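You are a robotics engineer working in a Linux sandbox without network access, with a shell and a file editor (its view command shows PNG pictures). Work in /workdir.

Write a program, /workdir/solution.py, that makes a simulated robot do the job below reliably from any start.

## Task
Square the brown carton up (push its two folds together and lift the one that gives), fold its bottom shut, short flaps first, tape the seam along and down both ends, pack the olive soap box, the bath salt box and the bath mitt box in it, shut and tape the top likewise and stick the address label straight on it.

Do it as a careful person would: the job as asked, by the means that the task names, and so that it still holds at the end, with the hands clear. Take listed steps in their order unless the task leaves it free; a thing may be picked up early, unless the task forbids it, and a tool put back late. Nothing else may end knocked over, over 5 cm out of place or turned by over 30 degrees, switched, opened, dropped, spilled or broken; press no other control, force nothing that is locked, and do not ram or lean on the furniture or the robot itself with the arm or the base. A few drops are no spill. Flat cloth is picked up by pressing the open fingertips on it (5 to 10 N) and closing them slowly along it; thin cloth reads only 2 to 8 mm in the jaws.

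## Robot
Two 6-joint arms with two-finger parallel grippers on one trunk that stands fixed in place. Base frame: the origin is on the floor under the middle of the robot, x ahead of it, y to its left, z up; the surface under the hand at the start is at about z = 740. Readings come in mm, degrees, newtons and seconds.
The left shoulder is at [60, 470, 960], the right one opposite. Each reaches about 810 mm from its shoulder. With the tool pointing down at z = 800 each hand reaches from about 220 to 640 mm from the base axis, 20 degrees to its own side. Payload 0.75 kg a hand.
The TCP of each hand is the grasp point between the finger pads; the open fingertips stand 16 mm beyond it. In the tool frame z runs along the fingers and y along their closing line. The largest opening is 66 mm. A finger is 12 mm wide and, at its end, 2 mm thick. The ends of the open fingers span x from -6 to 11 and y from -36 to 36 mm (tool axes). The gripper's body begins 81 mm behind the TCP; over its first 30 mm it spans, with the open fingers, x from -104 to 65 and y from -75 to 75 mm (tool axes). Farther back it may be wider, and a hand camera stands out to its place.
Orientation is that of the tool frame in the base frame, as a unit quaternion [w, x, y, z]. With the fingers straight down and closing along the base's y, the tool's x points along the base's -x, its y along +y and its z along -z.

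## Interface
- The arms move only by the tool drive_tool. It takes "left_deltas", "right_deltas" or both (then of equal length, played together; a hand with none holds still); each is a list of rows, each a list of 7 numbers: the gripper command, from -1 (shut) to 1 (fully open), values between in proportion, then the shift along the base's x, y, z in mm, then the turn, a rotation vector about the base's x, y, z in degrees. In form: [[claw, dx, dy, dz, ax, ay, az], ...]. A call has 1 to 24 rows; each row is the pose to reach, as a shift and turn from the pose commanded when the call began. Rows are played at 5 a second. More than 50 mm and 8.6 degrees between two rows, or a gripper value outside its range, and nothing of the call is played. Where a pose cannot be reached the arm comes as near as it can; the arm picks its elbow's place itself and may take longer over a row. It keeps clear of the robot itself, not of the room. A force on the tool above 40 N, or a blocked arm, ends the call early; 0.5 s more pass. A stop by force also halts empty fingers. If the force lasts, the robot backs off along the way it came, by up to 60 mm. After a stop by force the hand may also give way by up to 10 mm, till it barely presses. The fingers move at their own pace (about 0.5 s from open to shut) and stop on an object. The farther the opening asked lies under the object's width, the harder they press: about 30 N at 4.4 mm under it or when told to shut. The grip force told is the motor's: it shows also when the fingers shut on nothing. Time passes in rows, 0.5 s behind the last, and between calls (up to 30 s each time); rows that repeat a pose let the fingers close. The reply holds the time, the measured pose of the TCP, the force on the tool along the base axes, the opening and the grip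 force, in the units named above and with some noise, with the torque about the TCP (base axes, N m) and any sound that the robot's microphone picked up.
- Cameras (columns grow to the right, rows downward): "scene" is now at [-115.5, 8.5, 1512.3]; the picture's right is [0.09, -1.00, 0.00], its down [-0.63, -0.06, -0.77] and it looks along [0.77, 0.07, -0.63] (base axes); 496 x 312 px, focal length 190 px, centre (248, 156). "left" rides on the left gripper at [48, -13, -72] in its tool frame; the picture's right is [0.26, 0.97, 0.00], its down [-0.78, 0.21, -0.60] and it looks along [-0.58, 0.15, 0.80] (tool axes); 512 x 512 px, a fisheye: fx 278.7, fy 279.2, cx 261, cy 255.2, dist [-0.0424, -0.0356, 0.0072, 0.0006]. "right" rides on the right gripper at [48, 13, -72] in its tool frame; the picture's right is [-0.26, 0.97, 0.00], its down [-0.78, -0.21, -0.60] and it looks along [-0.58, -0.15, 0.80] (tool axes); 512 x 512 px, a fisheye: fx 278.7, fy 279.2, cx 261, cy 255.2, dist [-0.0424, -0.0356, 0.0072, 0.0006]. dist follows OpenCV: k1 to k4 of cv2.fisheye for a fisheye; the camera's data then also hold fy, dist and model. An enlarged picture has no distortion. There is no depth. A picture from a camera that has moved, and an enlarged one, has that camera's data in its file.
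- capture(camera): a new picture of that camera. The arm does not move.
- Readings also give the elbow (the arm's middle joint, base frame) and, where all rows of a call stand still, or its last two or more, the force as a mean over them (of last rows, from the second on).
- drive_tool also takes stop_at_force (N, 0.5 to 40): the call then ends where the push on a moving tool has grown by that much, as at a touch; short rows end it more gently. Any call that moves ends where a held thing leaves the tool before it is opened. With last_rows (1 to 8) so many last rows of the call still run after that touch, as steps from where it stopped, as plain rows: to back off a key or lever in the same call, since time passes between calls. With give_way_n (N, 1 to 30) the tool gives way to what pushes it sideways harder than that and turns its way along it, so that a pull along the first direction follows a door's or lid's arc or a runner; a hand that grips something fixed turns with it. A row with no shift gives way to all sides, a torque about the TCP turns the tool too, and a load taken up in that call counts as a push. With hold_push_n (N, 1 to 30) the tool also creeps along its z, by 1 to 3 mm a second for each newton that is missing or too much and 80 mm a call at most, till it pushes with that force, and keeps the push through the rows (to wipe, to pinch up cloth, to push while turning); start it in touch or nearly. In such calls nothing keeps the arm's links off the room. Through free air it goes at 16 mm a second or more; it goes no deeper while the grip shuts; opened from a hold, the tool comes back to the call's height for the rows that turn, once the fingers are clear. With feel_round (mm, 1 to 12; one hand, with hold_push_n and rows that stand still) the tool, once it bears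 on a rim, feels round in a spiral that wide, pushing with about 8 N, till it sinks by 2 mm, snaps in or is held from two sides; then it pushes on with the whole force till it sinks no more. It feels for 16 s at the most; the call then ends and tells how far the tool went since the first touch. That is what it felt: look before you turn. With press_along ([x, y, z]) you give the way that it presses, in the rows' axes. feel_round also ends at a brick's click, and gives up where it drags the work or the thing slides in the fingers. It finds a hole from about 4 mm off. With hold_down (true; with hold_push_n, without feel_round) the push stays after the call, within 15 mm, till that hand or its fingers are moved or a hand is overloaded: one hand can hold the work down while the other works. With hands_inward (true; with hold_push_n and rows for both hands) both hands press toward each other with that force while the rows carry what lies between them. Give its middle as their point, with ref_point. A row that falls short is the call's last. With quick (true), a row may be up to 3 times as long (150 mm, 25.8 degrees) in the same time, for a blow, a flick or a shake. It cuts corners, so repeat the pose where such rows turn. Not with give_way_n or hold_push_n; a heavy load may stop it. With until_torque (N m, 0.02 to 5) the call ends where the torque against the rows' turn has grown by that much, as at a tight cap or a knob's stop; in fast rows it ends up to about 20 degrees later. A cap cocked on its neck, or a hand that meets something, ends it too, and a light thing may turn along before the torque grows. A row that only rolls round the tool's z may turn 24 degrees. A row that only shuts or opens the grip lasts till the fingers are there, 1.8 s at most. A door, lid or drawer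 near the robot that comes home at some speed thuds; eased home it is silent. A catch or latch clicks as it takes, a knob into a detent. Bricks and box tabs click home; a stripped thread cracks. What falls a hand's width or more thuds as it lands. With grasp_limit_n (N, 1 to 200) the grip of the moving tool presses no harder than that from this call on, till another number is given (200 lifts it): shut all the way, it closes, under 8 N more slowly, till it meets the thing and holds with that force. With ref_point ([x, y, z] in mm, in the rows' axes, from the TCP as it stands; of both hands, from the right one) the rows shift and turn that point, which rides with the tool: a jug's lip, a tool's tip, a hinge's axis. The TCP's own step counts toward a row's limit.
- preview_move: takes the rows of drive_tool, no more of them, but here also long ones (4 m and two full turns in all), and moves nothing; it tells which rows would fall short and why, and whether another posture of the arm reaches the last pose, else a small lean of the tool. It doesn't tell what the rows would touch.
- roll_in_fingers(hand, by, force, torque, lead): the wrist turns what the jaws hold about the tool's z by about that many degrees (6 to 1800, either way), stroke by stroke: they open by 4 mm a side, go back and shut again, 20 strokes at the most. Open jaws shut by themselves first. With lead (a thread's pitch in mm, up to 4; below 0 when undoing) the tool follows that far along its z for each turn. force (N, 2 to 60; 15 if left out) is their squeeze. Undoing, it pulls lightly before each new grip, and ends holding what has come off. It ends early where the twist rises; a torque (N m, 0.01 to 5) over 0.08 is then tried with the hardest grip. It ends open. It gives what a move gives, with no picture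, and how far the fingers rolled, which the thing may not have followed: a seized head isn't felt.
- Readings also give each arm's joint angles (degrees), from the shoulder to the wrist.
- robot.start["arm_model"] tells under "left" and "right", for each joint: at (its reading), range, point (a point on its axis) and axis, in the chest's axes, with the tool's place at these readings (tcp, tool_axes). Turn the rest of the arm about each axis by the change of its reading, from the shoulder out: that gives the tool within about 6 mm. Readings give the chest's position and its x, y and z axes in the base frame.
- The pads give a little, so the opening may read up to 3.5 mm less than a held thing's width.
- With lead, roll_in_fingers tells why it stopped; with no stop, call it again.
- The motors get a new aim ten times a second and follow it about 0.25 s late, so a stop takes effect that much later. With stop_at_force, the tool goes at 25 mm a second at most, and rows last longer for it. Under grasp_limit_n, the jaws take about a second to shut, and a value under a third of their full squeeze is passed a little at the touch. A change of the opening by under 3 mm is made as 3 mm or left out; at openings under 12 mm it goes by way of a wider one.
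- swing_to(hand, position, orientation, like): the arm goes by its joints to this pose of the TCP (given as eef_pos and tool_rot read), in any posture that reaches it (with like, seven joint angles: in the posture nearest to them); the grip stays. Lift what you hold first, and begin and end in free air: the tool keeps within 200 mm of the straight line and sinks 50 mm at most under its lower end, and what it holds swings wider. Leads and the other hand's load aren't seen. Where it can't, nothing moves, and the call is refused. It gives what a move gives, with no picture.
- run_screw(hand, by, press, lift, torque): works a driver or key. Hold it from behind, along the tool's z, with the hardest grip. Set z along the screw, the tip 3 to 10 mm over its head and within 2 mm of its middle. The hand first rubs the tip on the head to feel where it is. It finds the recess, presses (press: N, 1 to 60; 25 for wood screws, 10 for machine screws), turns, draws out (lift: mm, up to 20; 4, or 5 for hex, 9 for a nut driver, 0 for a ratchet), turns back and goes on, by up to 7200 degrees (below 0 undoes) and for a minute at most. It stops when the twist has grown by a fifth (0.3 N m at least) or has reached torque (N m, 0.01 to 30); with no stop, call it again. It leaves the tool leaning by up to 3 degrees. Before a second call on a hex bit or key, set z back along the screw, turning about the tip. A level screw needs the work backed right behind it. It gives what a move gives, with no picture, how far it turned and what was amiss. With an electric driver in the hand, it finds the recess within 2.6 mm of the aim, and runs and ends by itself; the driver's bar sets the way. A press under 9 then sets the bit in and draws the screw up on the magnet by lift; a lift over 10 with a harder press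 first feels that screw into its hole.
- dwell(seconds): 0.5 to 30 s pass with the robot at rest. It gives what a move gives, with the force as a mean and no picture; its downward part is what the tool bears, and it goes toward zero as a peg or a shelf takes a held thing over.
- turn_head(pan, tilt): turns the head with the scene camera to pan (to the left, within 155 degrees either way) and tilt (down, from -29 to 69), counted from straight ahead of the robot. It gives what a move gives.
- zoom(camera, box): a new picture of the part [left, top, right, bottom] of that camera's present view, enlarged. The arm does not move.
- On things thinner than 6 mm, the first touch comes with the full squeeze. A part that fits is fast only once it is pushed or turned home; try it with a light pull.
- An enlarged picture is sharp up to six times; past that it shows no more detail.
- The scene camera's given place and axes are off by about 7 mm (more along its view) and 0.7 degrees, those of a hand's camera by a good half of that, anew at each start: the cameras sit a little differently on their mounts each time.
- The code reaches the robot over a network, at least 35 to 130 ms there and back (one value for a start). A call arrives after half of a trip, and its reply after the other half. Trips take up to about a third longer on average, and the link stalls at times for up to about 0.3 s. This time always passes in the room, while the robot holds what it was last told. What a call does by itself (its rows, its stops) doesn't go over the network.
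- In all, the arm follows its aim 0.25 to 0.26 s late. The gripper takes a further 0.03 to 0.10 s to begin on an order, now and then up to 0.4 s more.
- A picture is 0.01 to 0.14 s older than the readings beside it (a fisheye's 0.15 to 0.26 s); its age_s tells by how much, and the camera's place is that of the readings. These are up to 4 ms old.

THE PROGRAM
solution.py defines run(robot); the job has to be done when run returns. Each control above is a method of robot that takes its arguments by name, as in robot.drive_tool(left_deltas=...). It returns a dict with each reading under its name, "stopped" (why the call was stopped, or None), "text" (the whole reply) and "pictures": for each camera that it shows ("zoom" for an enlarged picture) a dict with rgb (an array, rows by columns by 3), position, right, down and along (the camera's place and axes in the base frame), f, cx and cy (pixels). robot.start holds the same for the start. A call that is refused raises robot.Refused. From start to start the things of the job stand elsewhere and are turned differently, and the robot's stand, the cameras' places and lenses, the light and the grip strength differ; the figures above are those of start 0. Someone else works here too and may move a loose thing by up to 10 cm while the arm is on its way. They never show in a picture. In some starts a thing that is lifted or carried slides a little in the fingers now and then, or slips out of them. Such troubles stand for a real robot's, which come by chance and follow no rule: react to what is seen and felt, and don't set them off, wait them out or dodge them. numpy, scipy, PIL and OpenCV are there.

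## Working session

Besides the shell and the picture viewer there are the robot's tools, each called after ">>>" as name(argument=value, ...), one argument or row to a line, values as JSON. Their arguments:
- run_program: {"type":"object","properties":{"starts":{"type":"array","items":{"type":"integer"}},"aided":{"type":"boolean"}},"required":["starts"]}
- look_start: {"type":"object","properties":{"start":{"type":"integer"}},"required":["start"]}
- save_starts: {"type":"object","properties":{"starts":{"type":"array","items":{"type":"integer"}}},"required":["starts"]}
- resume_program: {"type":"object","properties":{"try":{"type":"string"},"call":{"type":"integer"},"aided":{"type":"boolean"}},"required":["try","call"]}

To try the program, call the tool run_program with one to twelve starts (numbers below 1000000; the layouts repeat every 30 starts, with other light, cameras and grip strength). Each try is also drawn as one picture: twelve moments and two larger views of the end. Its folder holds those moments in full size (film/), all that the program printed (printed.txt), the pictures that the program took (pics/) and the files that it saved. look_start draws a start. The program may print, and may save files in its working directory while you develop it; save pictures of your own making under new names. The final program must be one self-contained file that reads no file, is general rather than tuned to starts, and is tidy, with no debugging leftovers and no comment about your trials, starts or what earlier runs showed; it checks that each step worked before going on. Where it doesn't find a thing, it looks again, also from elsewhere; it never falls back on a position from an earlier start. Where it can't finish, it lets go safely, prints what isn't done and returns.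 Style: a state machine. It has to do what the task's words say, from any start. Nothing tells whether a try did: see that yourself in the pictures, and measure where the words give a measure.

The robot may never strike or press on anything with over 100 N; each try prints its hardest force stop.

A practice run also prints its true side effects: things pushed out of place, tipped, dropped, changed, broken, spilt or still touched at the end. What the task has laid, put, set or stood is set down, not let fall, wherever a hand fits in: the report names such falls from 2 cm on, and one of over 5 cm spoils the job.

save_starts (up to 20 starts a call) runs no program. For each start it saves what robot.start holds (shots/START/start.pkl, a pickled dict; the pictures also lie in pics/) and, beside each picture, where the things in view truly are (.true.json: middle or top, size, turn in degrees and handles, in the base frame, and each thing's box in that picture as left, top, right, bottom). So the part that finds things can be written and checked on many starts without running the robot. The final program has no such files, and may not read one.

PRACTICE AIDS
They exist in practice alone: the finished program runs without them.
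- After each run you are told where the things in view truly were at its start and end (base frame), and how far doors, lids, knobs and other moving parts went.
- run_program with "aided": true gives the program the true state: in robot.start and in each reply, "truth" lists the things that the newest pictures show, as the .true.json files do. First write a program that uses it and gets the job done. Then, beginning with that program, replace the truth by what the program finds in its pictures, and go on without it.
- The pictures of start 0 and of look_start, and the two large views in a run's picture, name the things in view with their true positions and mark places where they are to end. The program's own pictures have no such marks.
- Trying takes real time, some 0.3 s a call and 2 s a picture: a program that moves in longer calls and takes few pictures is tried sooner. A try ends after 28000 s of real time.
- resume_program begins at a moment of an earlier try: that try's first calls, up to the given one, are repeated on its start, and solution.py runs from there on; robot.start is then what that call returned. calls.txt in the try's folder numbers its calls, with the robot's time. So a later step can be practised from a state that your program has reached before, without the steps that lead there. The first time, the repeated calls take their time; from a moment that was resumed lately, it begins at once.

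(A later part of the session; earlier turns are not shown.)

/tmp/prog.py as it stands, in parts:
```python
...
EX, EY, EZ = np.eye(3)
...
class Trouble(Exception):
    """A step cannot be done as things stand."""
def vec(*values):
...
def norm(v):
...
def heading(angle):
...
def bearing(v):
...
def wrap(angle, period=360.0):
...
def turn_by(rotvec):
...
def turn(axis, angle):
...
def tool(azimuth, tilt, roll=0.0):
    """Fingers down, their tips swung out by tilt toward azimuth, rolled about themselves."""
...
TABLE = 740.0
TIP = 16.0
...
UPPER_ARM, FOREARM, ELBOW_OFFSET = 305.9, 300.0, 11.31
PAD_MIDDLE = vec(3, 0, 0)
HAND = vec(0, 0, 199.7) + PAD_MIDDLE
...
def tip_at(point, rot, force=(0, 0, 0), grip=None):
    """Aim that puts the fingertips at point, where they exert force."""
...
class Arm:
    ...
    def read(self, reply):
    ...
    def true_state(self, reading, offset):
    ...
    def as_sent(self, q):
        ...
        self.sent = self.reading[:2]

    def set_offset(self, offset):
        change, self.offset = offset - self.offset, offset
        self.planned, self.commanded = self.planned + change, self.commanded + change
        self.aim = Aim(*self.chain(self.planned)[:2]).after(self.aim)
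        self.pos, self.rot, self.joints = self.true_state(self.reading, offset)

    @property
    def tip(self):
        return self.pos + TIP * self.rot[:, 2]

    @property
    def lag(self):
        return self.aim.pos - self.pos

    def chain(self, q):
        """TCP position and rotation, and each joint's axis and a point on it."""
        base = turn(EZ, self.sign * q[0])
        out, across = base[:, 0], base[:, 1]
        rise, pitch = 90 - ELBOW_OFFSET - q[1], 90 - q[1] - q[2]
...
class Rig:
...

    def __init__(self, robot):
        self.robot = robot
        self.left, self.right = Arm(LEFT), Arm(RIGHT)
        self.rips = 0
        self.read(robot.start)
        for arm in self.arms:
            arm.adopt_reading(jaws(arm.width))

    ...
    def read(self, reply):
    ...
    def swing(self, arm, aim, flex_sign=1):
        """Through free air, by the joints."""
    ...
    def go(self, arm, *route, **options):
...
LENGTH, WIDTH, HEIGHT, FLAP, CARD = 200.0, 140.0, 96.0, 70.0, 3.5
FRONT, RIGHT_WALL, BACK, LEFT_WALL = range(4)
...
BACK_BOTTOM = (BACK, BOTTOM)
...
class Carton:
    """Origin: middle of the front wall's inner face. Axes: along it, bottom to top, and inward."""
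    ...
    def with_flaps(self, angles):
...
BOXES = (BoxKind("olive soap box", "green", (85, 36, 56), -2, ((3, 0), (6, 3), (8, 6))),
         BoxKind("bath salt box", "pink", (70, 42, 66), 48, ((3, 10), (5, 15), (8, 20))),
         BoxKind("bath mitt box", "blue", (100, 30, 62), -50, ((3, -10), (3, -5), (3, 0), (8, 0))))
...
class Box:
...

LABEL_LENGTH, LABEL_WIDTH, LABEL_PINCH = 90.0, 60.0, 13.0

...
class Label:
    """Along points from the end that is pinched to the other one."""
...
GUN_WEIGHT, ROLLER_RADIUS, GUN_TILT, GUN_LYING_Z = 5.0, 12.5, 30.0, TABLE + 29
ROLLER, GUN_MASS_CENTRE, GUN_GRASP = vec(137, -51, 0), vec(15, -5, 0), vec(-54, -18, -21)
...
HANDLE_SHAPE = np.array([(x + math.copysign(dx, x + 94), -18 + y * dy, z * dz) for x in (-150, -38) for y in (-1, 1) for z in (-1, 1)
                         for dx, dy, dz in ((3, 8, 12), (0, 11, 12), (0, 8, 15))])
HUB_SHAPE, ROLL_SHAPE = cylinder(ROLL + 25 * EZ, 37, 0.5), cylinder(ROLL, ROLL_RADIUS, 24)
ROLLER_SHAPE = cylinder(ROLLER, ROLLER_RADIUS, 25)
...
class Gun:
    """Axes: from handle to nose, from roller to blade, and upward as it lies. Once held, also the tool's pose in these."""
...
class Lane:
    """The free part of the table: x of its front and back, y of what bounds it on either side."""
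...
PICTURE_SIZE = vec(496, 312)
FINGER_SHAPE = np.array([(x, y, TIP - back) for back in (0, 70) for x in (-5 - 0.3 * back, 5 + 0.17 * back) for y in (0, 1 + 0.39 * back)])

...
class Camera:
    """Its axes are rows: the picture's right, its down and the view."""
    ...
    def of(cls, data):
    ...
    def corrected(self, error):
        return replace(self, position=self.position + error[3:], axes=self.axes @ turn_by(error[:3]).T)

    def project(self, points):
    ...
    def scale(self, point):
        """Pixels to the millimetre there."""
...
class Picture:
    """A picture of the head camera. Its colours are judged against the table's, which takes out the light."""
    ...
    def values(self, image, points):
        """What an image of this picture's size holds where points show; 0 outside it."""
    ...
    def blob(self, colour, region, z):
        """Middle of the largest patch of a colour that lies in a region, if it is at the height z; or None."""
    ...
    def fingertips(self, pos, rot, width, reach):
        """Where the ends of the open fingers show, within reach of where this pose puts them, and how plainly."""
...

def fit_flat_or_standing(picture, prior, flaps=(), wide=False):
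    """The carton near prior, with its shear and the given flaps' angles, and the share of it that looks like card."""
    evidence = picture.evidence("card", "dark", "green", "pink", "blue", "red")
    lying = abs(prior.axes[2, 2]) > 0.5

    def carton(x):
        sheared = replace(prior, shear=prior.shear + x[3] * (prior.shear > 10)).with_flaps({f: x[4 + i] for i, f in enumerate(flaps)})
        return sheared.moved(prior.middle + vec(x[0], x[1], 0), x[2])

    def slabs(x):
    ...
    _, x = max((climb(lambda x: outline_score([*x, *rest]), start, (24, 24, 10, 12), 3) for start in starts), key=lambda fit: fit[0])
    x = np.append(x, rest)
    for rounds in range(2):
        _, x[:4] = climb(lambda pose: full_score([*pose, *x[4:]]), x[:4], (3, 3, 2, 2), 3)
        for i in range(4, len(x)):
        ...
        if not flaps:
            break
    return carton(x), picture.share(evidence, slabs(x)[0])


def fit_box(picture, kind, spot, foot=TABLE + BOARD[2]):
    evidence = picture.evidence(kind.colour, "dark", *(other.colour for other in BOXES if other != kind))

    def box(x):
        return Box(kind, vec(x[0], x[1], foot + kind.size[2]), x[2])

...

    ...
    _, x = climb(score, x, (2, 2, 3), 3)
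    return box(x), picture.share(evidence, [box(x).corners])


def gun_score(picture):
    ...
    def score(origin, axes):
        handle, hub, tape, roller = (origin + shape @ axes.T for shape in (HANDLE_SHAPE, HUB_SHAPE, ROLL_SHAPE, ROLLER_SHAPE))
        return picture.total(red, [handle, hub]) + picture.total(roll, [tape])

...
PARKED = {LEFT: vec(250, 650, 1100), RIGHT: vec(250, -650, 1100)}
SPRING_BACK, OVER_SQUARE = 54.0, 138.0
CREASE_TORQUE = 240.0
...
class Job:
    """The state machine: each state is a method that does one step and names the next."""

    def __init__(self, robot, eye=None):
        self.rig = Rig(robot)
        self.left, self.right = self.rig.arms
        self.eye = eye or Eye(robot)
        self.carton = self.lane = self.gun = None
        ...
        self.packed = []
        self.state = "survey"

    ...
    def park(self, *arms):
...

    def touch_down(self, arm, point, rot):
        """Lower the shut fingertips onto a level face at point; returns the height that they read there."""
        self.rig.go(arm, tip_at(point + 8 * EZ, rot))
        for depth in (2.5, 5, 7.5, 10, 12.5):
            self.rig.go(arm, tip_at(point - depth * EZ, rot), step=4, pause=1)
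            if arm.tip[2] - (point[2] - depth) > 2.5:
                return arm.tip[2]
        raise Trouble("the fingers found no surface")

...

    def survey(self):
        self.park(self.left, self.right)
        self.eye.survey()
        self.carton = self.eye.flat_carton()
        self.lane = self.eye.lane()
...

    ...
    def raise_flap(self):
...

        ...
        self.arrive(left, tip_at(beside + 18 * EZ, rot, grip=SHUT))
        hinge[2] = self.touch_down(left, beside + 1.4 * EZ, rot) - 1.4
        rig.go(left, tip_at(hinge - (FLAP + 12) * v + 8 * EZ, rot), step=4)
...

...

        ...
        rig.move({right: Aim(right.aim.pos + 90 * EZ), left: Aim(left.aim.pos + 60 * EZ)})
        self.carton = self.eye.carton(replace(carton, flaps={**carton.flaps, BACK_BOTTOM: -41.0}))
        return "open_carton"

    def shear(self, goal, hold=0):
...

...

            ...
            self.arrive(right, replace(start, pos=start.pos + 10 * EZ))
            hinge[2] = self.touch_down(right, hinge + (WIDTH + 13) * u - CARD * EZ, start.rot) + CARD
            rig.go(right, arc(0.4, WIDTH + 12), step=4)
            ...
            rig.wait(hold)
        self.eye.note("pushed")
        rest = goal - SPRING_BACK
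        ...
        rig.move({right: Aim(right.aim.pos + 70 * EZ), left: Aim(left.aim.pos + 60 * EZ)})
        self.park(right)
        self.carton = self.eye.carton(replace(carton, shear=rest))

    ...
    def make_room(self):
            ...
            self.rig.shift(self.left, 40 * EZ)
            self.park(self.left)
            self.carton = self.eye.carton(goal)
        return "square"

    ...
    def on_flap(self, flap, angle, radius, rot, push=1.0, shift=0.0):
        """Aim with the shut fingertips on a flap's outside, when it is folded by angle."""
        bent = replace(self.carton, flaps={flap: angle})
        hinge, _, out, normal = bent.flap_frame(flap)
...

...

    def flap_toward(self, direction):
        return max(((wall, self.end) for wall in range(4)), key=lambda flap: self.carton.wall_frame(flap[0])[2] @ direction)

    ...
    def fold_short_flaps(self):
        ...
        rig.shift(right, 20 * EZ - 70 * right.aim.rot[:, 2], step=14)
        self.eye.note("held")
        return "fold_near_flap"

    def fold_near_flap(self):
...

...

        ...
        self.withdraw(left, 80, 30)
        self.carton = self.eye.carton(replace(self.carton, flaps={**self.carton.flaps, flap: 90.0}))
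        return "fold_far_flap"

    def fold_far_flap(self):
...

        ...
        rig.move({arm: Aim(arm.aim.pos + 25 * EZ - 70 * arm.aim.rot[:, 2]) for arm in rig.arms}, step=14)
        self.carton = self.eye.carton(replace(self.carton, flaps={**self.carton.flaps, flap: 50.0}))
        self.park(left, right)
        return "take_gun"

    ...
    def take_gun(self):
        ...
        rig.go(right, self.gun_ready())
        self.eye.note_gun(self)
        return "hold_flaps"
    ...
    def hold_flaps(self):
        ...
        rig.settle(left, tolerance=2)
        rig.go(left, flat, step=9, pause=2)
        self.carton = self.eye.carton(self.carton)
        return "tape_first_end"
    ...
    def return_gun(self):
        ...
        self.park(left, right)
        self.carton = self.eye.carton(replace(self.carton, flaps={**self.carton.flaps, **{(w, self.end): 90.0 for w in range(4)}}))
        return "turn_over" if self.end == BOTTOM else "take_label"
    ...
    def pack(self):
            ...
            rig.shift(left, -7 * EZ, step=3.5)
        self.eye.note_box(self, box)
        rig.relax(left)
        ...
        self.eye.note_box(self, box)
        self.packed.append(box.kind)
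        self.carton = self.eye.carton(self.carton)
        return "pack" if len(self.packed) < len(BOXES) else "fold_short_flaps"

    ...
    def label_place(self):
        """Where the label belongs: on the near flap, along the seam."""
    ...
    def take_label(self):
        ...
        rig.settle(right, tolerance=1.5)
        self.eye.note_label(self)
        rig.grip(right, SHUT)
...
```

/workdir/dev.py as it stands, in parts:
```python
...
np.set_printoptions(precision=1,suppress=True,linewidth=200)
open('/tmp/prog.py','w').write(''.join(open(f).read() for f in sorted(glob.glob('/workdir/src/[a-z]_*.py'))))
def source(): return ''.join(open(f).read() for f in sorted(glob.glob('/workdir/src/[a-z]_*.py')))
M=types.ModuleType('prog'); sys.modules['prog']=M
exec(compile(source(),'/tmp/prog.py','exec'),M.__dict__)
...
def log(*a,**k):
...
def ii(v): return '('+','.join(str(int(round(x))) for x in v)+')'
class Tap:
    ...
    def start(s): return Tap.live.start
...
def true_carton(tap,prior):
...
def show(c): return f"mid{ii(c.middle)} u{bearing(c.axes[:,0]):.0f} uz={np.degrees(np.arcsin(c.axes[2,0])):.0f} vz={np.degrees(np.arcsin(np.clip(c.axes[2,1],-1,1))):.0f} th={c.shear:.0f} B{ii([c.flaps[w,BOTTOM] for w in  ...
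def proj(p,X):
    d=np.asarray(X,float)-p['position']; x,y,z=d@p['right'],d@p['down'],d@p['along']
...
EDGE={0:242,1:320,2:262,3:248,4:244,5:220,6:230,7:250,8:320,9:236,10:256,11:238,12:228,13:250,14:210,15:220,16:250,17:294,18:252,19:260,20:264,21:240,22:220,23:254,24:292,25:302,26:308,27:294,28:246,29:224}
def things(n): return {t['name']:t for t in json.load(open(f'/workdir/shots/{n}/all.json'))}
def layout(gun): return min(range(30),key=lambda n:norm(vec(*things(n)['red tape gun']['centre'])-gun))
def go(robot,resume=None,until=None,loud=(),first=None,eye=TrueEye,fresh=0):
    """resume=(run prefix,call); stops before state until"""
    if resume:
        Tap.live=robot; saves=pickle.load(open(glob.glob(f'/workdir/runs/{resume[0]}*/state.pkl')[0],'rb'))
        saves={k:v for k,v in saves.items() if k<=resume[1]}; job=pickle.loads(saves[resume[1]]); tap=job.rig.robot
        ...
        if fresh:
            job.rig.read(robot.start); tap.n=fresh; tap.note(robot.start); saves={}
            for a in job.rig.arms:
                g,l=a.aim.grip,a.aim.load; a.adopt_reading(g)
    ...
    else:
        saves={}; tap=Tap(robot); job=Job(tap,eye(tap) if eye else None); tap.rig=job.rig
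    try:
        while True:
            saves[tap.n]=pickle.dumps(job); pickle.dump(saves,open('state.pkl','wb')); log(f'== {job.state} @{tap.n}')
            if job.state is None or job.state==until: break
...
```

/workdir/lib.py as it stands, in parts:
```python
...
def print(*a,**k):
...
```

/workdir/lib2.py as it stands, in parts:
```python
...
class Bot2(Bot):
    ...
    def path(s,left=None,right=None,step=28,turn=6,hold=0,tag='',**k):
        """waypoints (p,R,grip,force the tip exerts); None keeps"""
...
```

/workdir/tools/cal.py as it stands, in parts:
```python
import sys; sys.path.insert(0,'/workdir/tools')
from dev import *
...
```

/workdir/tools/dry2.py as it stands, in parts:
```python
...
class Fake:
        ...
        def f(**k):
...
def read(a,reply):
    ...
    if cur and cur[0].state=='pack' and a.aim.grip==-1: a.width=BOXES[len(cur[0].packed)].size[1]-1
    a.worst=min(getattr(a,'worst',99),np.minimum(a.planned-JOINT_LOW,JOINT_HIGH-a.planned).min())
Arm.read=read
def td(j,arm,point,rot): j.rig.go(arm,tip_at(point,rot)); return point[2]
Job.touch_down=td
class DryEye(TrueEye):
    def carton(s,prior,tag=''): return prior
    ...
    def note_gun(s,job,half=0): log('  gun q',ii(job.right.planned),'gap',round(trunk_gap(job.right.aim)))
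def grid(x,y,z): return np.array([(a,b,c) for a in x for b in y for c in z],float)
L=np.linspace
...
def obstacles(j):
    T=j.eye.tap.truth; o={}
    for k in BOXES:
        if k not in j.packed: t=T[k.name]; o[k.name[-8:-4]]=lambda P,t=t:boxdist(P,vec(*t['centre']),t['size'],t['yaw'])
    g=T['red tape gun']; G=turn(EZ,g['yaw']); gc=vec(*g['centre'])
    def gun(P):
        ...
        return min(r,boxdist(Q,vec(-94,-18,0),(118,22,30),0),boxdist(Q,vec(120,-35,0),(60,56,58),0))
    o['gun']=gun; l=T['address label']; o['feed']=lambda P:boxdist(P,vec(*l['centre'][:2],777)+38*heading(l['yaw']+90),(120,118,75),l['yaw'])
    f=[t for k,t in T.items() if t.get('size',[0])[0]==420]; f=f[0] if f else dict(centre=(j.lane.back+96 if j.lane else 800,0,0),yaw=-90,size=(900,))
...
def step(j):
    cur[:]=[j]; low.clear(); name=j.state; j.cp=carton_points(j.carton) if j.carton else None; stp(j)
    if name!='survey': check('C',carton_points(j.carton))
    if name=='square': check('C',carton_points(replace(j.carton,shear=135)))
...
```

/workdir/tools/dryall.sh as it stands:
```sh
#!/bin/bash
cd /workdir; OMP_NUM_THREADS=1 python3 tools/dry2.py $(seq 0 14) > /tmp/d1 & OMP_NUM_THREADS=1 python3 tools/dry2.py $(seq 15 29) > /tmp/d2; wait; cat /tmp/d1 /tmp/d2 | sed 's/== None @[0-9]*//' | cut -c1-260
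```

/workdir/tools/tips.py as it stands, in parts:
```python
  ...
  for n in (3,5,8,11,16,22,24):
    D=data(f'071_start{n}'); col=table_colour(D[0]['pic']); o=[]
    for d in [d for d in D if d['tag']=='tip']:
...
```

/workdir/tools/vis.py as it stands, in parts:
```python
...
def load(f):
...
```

```bash
cd /workdir; python3 - <<'E'
def edit(f):
    global s,name; name=f; s=open(f).read()
def rep(a,b,n=1):
    global s
    assert a in s,a
    s=s.replace(a,b)
def save(): open(name,'w').write(s)
edit('src/a_base.py'); rep("PAD_MIDDLE = vec(3, 0, 0)","PAD_MIDDLE = vec(3.3, 0, 0)"); save()
edit('src/c_eye.py')
rep("for y in (0, 1 + 0.39 * back)])","for y in (0.8, 1.8 + 0.39 * back)])")
rep("position=self.position + error[3:], axes=self.axes @ turn_by(error[:3]).T)","position=self.position + error[3:] @ self.axes, axes=turn_by(error[:3]) @ self.axes)")
rep('''    evidence = picture.evidence(kind.colour, "dark", *(other.colour for other in BOXES if other != kind))
''','''    colours = picture.colours
    evidence = colours[kind.colour] + 0.3 * (1 - sum(colours[other.colour] for other in BOXES)) - 1.3 * (colours["table"] + colours["card"])
''')
rep("return box(x), picture.share(evidence, [box(x).corners])","return box(x), picture.share(colours[kind.colour], [box(x).corners])")
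rep("def fit_flat_or_standing(","def fit_carton(")
rep('''        handle, hub, tape, roller = (origin + shape @ axes.T for shape in (HANDLE_SHAPE, HUB_SHAPE, ROLL_SHAPE, ROLLER_SHAPE))''','''        handle, hub, tape = (origin + shape @ axes.T for shape in (HANDLE_SHAPE, HUB_SHAPE, ROLL_SHAPE))''')
s+='''

# ---------------------------------------------------------------- the eye

HEAD_TILT, HEAD_PANS = 50.0, (0.0, 18.0, -18.0)
CAMERA_SPREAD, OFFSET_SPREAD = vec(0.45, 0.45, 0.45, 4, 4, 7), vec(1.4, 0.3, 0.3, 3, 1.3, 2.7)
WORK_MIDDLE = vec(430, 0, TABLE)


def region(x_range, y_range, z):
    return np.array([(x, y, z) for x in x_range for y in y_range], float)


def grid(xs, ys):
    return np.stack(np.broadcast_arrays(xs[None], ys[:, None], TABLE), axis=2)


class Eye:
    """Finds things with the head camera, and calibrates that camera and the arms against each other."""

    def __init__(self, rig):
        self.rig, self.robot = rig, rig.robot
        self.camera = self.table_colour = self.pan = None
        self.error = np.zeros(6)
        self.sightings, self.touches = [], []

    def face(self, pan):
        if pan == self.pan:
            return
        self.robot.turn_head(pan=pan, tilt=HEAD_TILT)
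        data = self.robot.capture(camera="scene")["pictures"]["scene"]
        self.pan, self.camera = pan, Camera.of(data)
        if self.table_colour is None:
            tones = Picture(self.camera, data["rgb"], vec(120, 128, 120))
            samples = tones.values(data["rgb"], grid(np.arange(330, 600, 10), np.arange(-600, 600, 10))).reshape(-1, 3) + 1.0
            greyish = np.abs(np.log(samples[:, ::2] / samples[:, 1:2]) + 0.06).max(axis=1) < 0.15
            self.table_colour = np.median(samples[greyish], axis=0)

    def zoom(self, point, half_width):
        camera = self.camera.corrected(self.error)
        half = min(half_width * camera.scale(point) / PICTURE_SIZE[0], 0.5) * PICTURE_SIZE
        middle = np.clip(camera.project(point), half, PICTURE_SIZE - half)
        data = self.robot.zoom(camera="scene", box=[round(v) for v in (*(middle - half), *(middle + half))])["pictures"]["zoom"]
        return Camera.of(data), data["rgb"]

    def picture(self, camera, rgb):
        return Picture(camera.corrected(self.error), rgb, self.table_colour)

    def look(self, point, half_width):
        return self.picture(*self.zoom(point, half_width))

    def overview(self):
        return self.look(WORK_MIDDLE, 760)

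    def search(self, name, attempt):
        """The first thing that attempt finds, while the head looks from one side and the other."""
        for pan in HEAD_PANS:
            self.face(pan)
            found = attempt()
            if found is not None:
                return found
        raise Trouble(f"the {name} is not to be seen")

    # ------------------------------------------------------------ calibration

    def sight_hand(self, arm):
        self.sightings.append((arm, arm.reading, arm.width, *self.zoom(arm.pos, 180)))

    def note_touch(self, arm, z):
        self.touches.append((arm, arm.reading, z))

    def calibrate(self):
        """Fit the camera's error and the joints' offsets to the sighted fingertips and the touches of the table."""
        arms = self.rig.arms

        def pose(x, arm, reading):
            return arm.true_state(reading, x[6:].reshape(2, 6)[arms.index(arm)])[:2]

        def residuals(x):
            misses = []
            for (arm, reading, width, camera, _), (pixels, plainness) in zip(self.sightings, seen):
                pos, rot = pose(x, arm, reading)
                ends = pos + np.array([(0, side * (width / 2 + 1.3), TIP) for side in (-1, 1)]) @ rot.T
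                misses.append((camera.corrected(x[:6]).project(ends) - pixels) / camera.scale(pos) * (plainness > 0.3)[:, None])
            heights = [pos[2] + TIP * rot[2, 2] - z for arm, reading, z in self.touches for pos, rot in [pose(x, arm, reading)]]
            return np.concatenate([np.ravel(misses) / 0.8, np.array(heights) / 0.8, x / np.r_[CAMERA_SPREAD, OFFSET_SPREAD, OFFSET_SPREAD]])

        x = np.concatenate([self.error, *(arm.offset for arm in arms)])
        for reach, loss in ((52, "soft_l1"), (12, "soft_l1"), (8, "cauchy"))[2 * bool(x.any()):]:
            seen = [self.picture(camera, rgb).fingertips(*pose(x, arm, reading), width, reach)
                    for arm, reading, width, camera, rgb in self.sightings]
            fit = least_squares(residuals, x, loss=loss)
            x, self.error = fit.x, fit.x[:6]
        for arm, offset in zip(arms, x[6:].reshape(2, 6)):
            arm.set_offset(offset)
        misses = np.linalg.norm(fit.fun[:4 * len(seen)].reshape(-1, 2, 2), axis=2)
        good = (0 < misses) & (misses < 3)
        return [good[[sighting[0] is arm for sighting in self.sightings]].sum() for arm in arms]

    # ------------------------------------------------------------ things

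    def flat_carton(self):
        def attempt():
            picture = self.overview()
            fits = [fit_carton(picture, Carton(vec(440, y, TABLE + CARD), turn(EZ, yaw))) for y in (20, 160) for yaw in (-70, -95, -120)]
            rough = max(fits, key=lambda fit: fit[1])[0]
            carton, share = fit_carton(self.look(rough.middle, 300), rough)
            return carton if share > 0.85 else None

        return self.search("carton", attempt)

    def carton(self, prior, *flaps):
        """The carton near prior; of its flaps, those given are measured too."""
        def attempt():
            guess = prior
            for half_width in (300, 450, 300):
                guess, share = fit_carton(self.look(guess.middle, half_width), guess, flaps, wide=half_width > 300)
                if half_width == 300 and share > 0.9 and norm(guess.middle - prior.middle) < (45 if guess is prior else 150):
                    return guess

        return self.search("carton", attempt)

    def find(self, name, colour, place, half_width, fit, least_share):
        """A thing that shows as a patch of colour in a region: where that lies, then the thing's shape fitted to it."""
        def attempt():
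            spot = self.overview().blob(colour, place, place[0, 2])
            if spot is not None:
                thing, share = fit(self.look(spot, half_width), spot)
                return thing if share > least_share else None

        return self.search(name, attempt)

    def gun(self):
        return self.find("tape gun", "red", region((230, 720), (-560, 20), GUN_LYING_Z), 270, fit_gun, 0.5)

    def box(self, kind):
        return self.find(kind.name, kind.colour, region((200, 780), (40, 700), TABLE + 45), 190,
                         lambda picture, spot: fit_box(picture, kind, spot), 0.3)

    def label(self):
        return self.find("label", "white", region((250, 600), (-700, -250), FEEDER_Z), 180, fit_label, 0.8)

    def lane(self):
        """The table's front edge, the foot of the leaflet that stands behind the work, and what lies on either side."""
        picture = self.overview()
        xs, ys = np.arange(204, 800, 2), np.arange(-450, 450, 6)
        table = picture.values(picture.colours["table"] * (picture.light > -0.35), grid(xs, ys)) > 0.5
        front = np.percentile(xs[cv2.erode(np.uint8(table), np.ones((1, 5)), anchor=(0, 0)).argmax(axis=1)], 30)
        white = np.uint8(picture.values(picture.colours["white"], grid(xs, ys)) > 0.5) * (np.abs(ys - 70) < 200)[:, None]
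        board = cv2.morphologyEx(white, cv2.MORPH_OPEN, np.ones((5, 5))).any(axis=0) & (xs > 500)
        return Lane(front, xs[board][0] if board.any() else xs[-1], self.gun(), [self.box(kind) for kind in BOXES])
'''
save()
edit('src/b_model.py'); rep("LABEL_LENGTH, LABEL_WIDTH, LABEL_PINCH = 90.0, 60.0, 13.0","LABEL_LENGTH, LABEL_WIDTH, LABEL_PINCH, FEEDER_Z = 90.0, 60.0, 13.0, TABLE + 75"); save()
edit('src/c_job.py')
rep("SPRING_BACK, OVER","""# Fingertips, azimuth, tilt and roll of the right hand and the way that its wrist is bent; the left one mirrors them.
SHOWN_POSES = (((390, -260, 940), (70, 30, -10), 1), ((330, -120, 870), (110, 35, 100), 1), ((340, 30, 870), (130, 35, 100), 1),
               ((410, -20, 940), (80, 55, 100), 1), ((340, 20, 870), (130, 45, 180), 1), ((420, -210, 870), (120, 35, -170), 1),
               ((360, -240, 940), (80, 45, -100), 1), ((390, -170, 880), (50, 60, 10), 1), ((420, -250, 940), (60, 60, 180), -1),
               ((420, -150, 870), (120, 20, 160), -1))
SPRING_BACK, OVER""")
rep("def __init__(self, robot, eye=None):","def __init__(self, robot):")
rep("self.eye = eye or Eye(robot)","self.eye = Eye(self.rig)")
rep('self.state = "survey"','self.state = "calibrate"')
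rep('''    def survey(self):
        self.park(self.left, self.right)
        self.eye.survey()
''','''    def calibrate(self):
        """Each hand shows its open fingers to the head camera in several postures."""
        self.park(self.left, self.right)
        self.eye.face(0)
        for arm in self.rig.arms:
            for point, (azimuth, tilt, roll), flex_sign in SHOWN_POSES:
                self.rig.swing(arm, tip_at(vec(*point) * (1, arm.sign, 1), tool(arm.sign * azimuth, tilt, arm.sign * roll)), flex_sign)
                self.eye.sight_hand(arm)
            self.park(arm)
        if min(self.eye.calibrate()) < 10:
            raise Trouble("the fingers are not plain to see")
        return "survey"

    def survey(self):
''')
rep('''    def touch_down(self, arm, point, rot):''','''    def touch_down(self, arm, point, rot, table=False):''')
rep('''> 2.5:
                return arm.tip[2]''','''> 2.5:
                if table and abs(arm.tip[2] - TABLE) < 6:
                    self.eye.note_touch(arm, TABLE + 0.5)
                return arm.tip[2]''')
rep("for depth in (2.5, 5, 7.5, 10, 12.5):","for depth in (0, 2.5, 5, 7.5, 10, 12.5):")
rep("self.touch_down(left, beside + 1.4 * EZ, rot)","self.touch_down(left, beside + 1.4 * EZ, rot, table=True)")
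rep("- CARD * EZ, start.rot) + CARD","- CARD * EZ, start.rot, table=True) + CARD")
rep("self.eye.carton(replace(carton, flaps={**carton.flaps, BACK_BOTTOM: -41.0}))","self.eye.carton(carton.with_flaps({BACK_BOTTOM: -41.0}), BACK_BOTTOM)")
rep('''        self.park(right)
        self.carton = self.eye.carton(replace(carton, shear=rest))''','''        self.park(right, left)
        if flat:
            self.eye.calibrate()
        self.carton = self.eye.carton(replace(carton, shear=rest), BACK_BOTTOM)''')
rep('''        self.park(self.left)
        self.carton = self.eye.carton(goal)
        return "fold_short_flaps"''','''        self.park(self.left)
        self.carton = self.eye.carton(goal, BACK_BOTTOM)
        return "fold_short_flaps"''')
rep('''        self.eye.note("held")
''','''        self.eye.note("held")
        self.carton = self.carton.with_flaps({(wall, self.end): 90.0 for wall in (LEFT_WALL, RIGHT_WALL)})
''')
rep("self.eye.carton(replace(self.carton, flaps={**self.carton.flaps, flap: 90.0}))","self.eye.carton(self.carton.with_flaps({flap: 88.0}), *self.long_flaps)")
rep('''        self.carton = self.eye.carton(replace(self.carton, flaps={**self.carton.flaps, flap: 50.0}))
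        self.park(left, right)''','''        self.park(left, right)
        self.carton = self.eye.carton(self.carton.with_flaps(dict.fromkeys(self.long_flaps, 50.0)), *self.long_flaps)''')
rep('''        rig.go(left, flat, step=9, pause=2)
        self.carton = self.eye.carton(self.carton)''','''        rig.go(left, flat, step=9, pause=2)
        self.carton = self.eye.carton(self.carton.with_flaps(dict.fromkeys(self.long_flaps, 90.0)))''')
rep("self.eye.carton(replace(self.carton, flaps={**self.carton.flaps, **{(w, self.end): 90.0 for w in range(4)}}))","self.eye.carton(self.carton, *self.long_flaps)")
rep('''    def flap_toward(self''','''    @property
    def long_flaps(self):
        return (FRONT, self.end), (BACK, self.end)

    def flap_toward(self''')
rep('''        self.packed.append(box.kind)
''','''        self.packed.append(box.kind)
        self.park(left)
''')
rep("replace(self.carton, flaps={flap: angle})","self.carton.with_flaps({flap: angle})")
rep("self.eye.note(","note(self, "); rep("self.eye.note_gun(self)","note_gun(self)"); rep("self.eye.note_box(self, box)","note_box(self, box)"); rep("self.eye.note_label(self)","note_label(self)")
save()
edit('src/c_eye.py')
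rep('''            guess = prior
            for half_width in (300, 450, 300):
                guess, share = fit_carton(self.look(guess.middle, half_width), guess, flaps, wide=half_width > 300)
                if half_width == 300 and share > 0.9 and norm(guess.middle - prior.middle) < (45 if guess is prior else 150):
                    return guess
''','''            carton, share = fit_carton(self.look(prior.middle, 300), prior, flaps)
            if share < 0.93 or norm(carton.middle - prior.middle) > 40:
                rough, _ = fit_carton(self.look(prior.middle, 480), prior, wide=True)
                carton, share = fit_carton(self.look(rough.middle, 300), rough, flaps)
            return carton if share > 0.85 else None
''')
rep("    return carton(x), picture.share(evidence, slabs(x)[0])","    return carton(x), 1 - picture.share(np.maximum(-evidence, 0), slabs(x)[0])")
rep("and the share of it that looks like card","and the share of it that may be card")
rep("            return carton if share > 0.85 else None\n\n        return self.search(\"carton\", attempt)\n\n    def carton","            return carton if share > 0.92 else None\n\n        return self.search(\"carton\", attempt)\n\n    def carton")
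save()
edit('dev.py')
a=s.index("def proj(p,X)"); b=s.index("EDGE={")
s=s[:a]+'''REC=[]
def keep(**k):
    with open('rec.pkl','ab') as f: pickle.dump(k,f)
def cur(tap,name):
    t=tap.truth.get(name); return t if t and t['call']==tap.n else None
class Watch(Eye):
    """the real eye, compared with the truth where there is one"""
    def zoom(s,point,half):
        c,rgb=Eye.zoom(s,point,half); s.lastpic=dict(call=s.robot.n,camera=c,rgb=rgb,error=s.error,col=s.table_colour,truth=[t for t in s.robot.truth.values() if t['call']==s.robot.n]); return c,rgb
    def keep(s,kind,**k): keep(kind=kind,**s.lastpic,**k)
    def __getstate__(s): return {k:v for k,v in s.__dict__.items() if k!='lastpic'}
    def calibrate(s):
        r=Eye.calibrate(s); log('  calib',r,s.error,*[a.offset for a in s.rig.arms],[round(a.true_state(rd,a.offset)[0][2]+16*a.true_state(rd,a.offset)[1][2,2]-z,1) for a,rd,z in s.touches]); return r
    def versus(s,c,tag):
        t=true_carton(s.robot,c); f=cur(s.robot,'brown carton'); o=''
        if t.seen>2: o=f" ERR{ii(c.middle-t.middle)} yaw{wrap(bearing(c.axes[:,0])-bearing(t.axes[:,0])):.0f} th{c.shear-t.shear:.0f} {({k:round(c.flaps[k]-t.flaps[k]) for k in c.flaps if abs(c.flaps[k]-t.flaps[k])>6}) or ''}"
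        elif f: o=f" err{ii(c.point(0,0,-CARD/2)-f['centre'])} yaw{wrap(bearing(c.axes[:,0])-f['yaw'],180):.0f} tilt{f['tilt']}"
        log(f'  {tag}[{s.robot.n}]',show(c),o); return t
    def flat_carton(s): c=Eye.flat_carton(s); s.versus(c,'flat'); s.keep('flat',found=c); return c
    def carton(s,prior,*flaps):
        try: c=Eye.carton(s,prior,*flaps)
        except Trouble: s.keep('carton',prior=prior,flaps=flaps,found=None); raise
        s.versus(c,'look'); s.keep('carton',prior=prior,flaps=flaps,found=c); return c
    def off(s,name,pos,yaw,found):
        t=cur(s.robot,name); s.keep(name,found=found)
        log(f'  {name[-8:]}[{s.robot.n}]',ii(pos[:2]),round(yaw),t and f"err{ii((pos-t['centre'])[:2])} {wrap(yaw-t['yaw'],180):.0f}"); return found
    def gun(s): g=Eye.gun(s); return s.off('red tape gun',g.origin,bearing(g.axes[:,0]),g)
    def box(s,k): b=Eye.box(s,k); return s.off(k.name,b.top,b.yaw,b)
    def label(s): l=Eye.label(s); return s.off('address label',l.middle,bearing(l.along)-90,l)
    def lane(s): l=Eye.lane(s); log('  lane',l.front,l.back); return l
def note(job,tag):
    e=job.eye; e.zoom(job.carton.middle,300); t=true_carton(e.robot,job.carton); e.keep('note',tag=tag,state=job.state,prior=job.carton,true=t)
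    if t.seen>2: log(f'  {tag}[{e.robot.n}]',show(t))
def note_gun(job):
    g,a,e=job.gun,job.right,job.eye; G=a.rot@g.hand_rot.T; o=a.pos-G@g.hand_pos
    e.zoom(o+G@vec(60,-20,0),250); t=cur(e.robot,'red tape gun'); e.keep('held gun',state=job.state,origin=o,axes=G,gun=replace(g),pos=a.pos,rot=a.rot,carton=job.carton)
    top,run,across=job.seam; d=o+G@ROLLER-top+103.5*run
    log(f"  roller[{e.robot.n}] u,w,z",ii([d@run,d@across,d[2]]),f'lean {np.degrees(np.arcsin(-G[:,0]@run)):.0f} rips {job.rig.rips}',t and f"true-believed in gun axes{ii(G.T@(vec(*t['centre'])-o))} tilt {t.get('tilt')} w{a.width:.1f}")
def note_box(job,box):
    e=job.eye; e.zoom(job.carton.middle+40*EZ,200); t=cur(e.robot,box.kind.name); top,run,across=job.seam; e.keep('packed',box=box,carton=job.carton)
    if t: d=vec(*t['centre'])-job.carton.middle; log(f'  box[{e.robot.n}] slot,w',ii([-d@run,d@across]),t['foot_top_z'],'yaw',round(wrap(t['yaw']-bearing(across),180)),'tilt',t['tilt'])
def note_label(job):
    a,e=job.right,job.eye; e.zoom(a.tip+30*a.rot[:,2] if a.pos[1]>-600 or a.pos[2]<1000 else job.carton.middle+50*EZ,180); t=cur(e.robot,'address label'); e.keep('held label',state=job.state,pos=a.pos,rot=a.rot,carton=job.carton)
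    p=job.label_place()
    if t: log(f'  label[{e.robot.n}]',ii(t['centre']),'yaw',t['yaw'],'tilt',t['tilt'],t['foot_top_z'],'tip',ii(a.tip),'w',a.width,'place',ii(p.middle),round(bearing(p.along)-90))
M.note,M.note_gun,M.note_box,M.note_label=note,note_gun,note_box,note_label
'''+s[b:]
rep("eye=TrueEye,fresh=0","eye=Watch,fresh=0")
rep("job=Job(tap,eye(tap) if eye else None); tap.rig=job.rig","job=Job(tap); job.eye=eye(job.rig); tap.rig=job.rig")
rep("            saves[tap.n]=pickle.dumps(job); pickle.dump(saves,open('state.pkl','wb')); log(f'== {job.state} @{tap.n}')","            pickle.dump(job,open(f'state{tap.n}.pkl','wb')); log(f'== {job.state} @{tap.n}')")
a=s.index("        Tap.live=robot; saves="); b=s.index("    else:\n        saves={}")
s=s[:a]+'''        Tap.live=robot; job=pickle.load(open(f'/workdir/runs/{resume[0]}/state{resume[1]}.pkl','rb')); tap=job.rig.robot
        if first: job.state=first
'''+s[b:]
rep("open('/tmp/prog.py','w').write(''.join(open(f).read() for f in sorted(glob.glob('/workdir/src/[a-z]_*.py'))))\n","")
rep("M=types.ModuleType","if not os.path.exists('/tmp/prog.py') or open('/tmp/prog.py').read()!=source(): open('/tmp/prog.py','w').write(source())\nM=types.ModuleType")
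save()
edit('tools/dry2.py')
a=s.index("class DryEye"); b=s.index("def grid(")
s=s[:a]+'''class DryEye(Eye):
    def carton(s,prior,*f): return prior
    def face(s,p): pass
    def sight_hand(s,a): pass
    def calibrate(s):
        if not s.error.any():
            s.error+=1; r=np.random.default_rng(st_no+1000*int(os.environ.get('SEED',0)))
            for a in s.rig.arms: a.offset=r.normal(size=6)*OFFSET_SPREAD*float(os.environ.get('OFF',0))
        return [20,20]
    def flat_carton(s):
        T=s.robot.truth; yaw=T['brown carton inside']['yaw']; c=vec(*T['brown carton back wall']['centre'])-140*heading(yaw); return Carton(vec(*c[:2],TABLE+CARD),turn(EZ,yaw))
    def gun(s): t=s.robot.truth['red tape gun']; return Gun(vec(*t['centre']),turn(EZ,t['yaw']))
    def box(s,kind): t=s.robot.truth[kind.name]; return Box(kind,vec(*t['centre'][:2],t['foot_top_z'][1]),t['yaw'])
    def label(s): t=s.robot.truth['address label']; return Label(vec(*t['centre']),heading(t['yaw']+90))
    def lane(s): return Lane(EDGE[st_no],{5:545,11:595}.get(st_no,EDGE[st_no]+425),s.gun(),[s.box(k) for k in BOXES])
M.note=M.note_box=M.note_label=M.note_gun=lambda *a:None
'''+s[b:]
rep("T=j.eye.tap.truth","T=j.rig.robot.truth"); rep("def td(j,arm,point,rot):","def td(j,arm,point,rot,table=0):"); rep("if name!='survey':","if name not in('survey','calibrate'):")
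rep("    a.worst=min","    a.reading=(*a.as_sent(a.planned),a.planned-a.offset)\n    a.worst=min")
save()
E
cat > /tmp/t11.py <<'E'
import sys,time; sys.path[:0]=['/tmp','/workdir/tools']
from dev import *; from dat import data,sheet
CAL=pickle.load(open('/tmp/calx.pkl','rb'))
for n,(x,col) in CAL.items():
    D={d['tag']:d for d in data(f'071_start{n}')}; T=things(n)
    class Off(Eye):
        def __init__(s): s.error=np.zeros(6); s.table_colour=col
        def face(s,p): pass
        def zoom(s,p,h):
            k='wide' if h>700 else min(('flat','boxes','gun','label'),key=lambda k:norm(Camera.of(D[k]['pic']).project(p)-(248,156))/D[k]['pic']['f']); c=Camera.of(D[k]['pic'])
            return replace(c,position=c.position+x[3:6],axes=c.axes@turn_by(x[:3]).T),D[k]['pic']['rgb']
    e=Off(); t=time.time(); c=e.flat_carton(); L=e.lane(); l=e.label()
    print(n,ii(c.origin[:2]),round(bearing(c.axes[:,0])),'edge',L.front,EDGE[n],'back',L.back,'gun',ii(L.gun.origin-T['red tape gun']['centre']),*[f"{ii((b.top-T[b.kind.name]['centre'])[:2])}{wrap(b.yaw-T[b.kind.name]['yaw'],180):.0f}" for b in L.boxes],ii(l.middle-T['address label']['centre']),round(time.time()-t,1))
E
python3 /tmp/t11.py;  V=1 python3 tools/dry2.py 29 | tail -5
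```

```text
3 (481,21) -89 edge 250.0 248 back 730 gun (5,-2,0) (4,-1)-2 (4,-1)-2 (4,-1)-0 (-1,-2,0) 1.2
5 (413,75) -97 edge 224.0 220 back 548 gun (6,1,0) (1,-2)0 (2,-1)0 (3,-2)-2 (2,0,0) 1.1
8 (522,-14) -109 edge 305.4 320 back 778 gun (12,1,0) (4,2)-0 (4,2)-0 (4,3)-2 (8,1,0) 1.1
11 (461,40) -92 edge 248.0 238 back 602 gun (1,-2,0) (-2,-7)0 (-2,-6)1 (-1,-6)-0 (-4,-3,0) 1.1
16 (406,13) -64 edge 254.0 250 back 752 gun (8,-3,0) (7,-4)1 (7,-3)1 (6,-3)0 (2,-4,0) 1.2
22 (406,146) -94 edge 220.0 220 back 646 gun (6,1,0) (5,0)-1 (4,1)1 (2,0)0 (-2,-1,0) 1.1
24 (507,163) -134 edge 302.0 292 back 702 gun (7,-3,0) (5,-7)1 (6,-6)1 (7,-5)-1 (-1,-5,0) 1.1
[36] swing R p(352,0,957) e[-85.8 -42.4  70.4] F(-1,-1,0) w66.0 rip
[37] drive R p(352,0,957) e[-85.8 -42.4 180.4] F(-1,-1,0) w66.0 rip
[38] drive R p(352,0,957) e[-85.8 -42.4 191.9] F(-1,-1,0) w66.0 rip
[39] drive R p(352,0,957) e[-85.8 -42.4 191.9] F(-1,-1,0) w66.0 rip
!! Trouble("the work is out of the left arm's reach") ['step:1121', 'raise_flap:1217', 'choose:1094']
```

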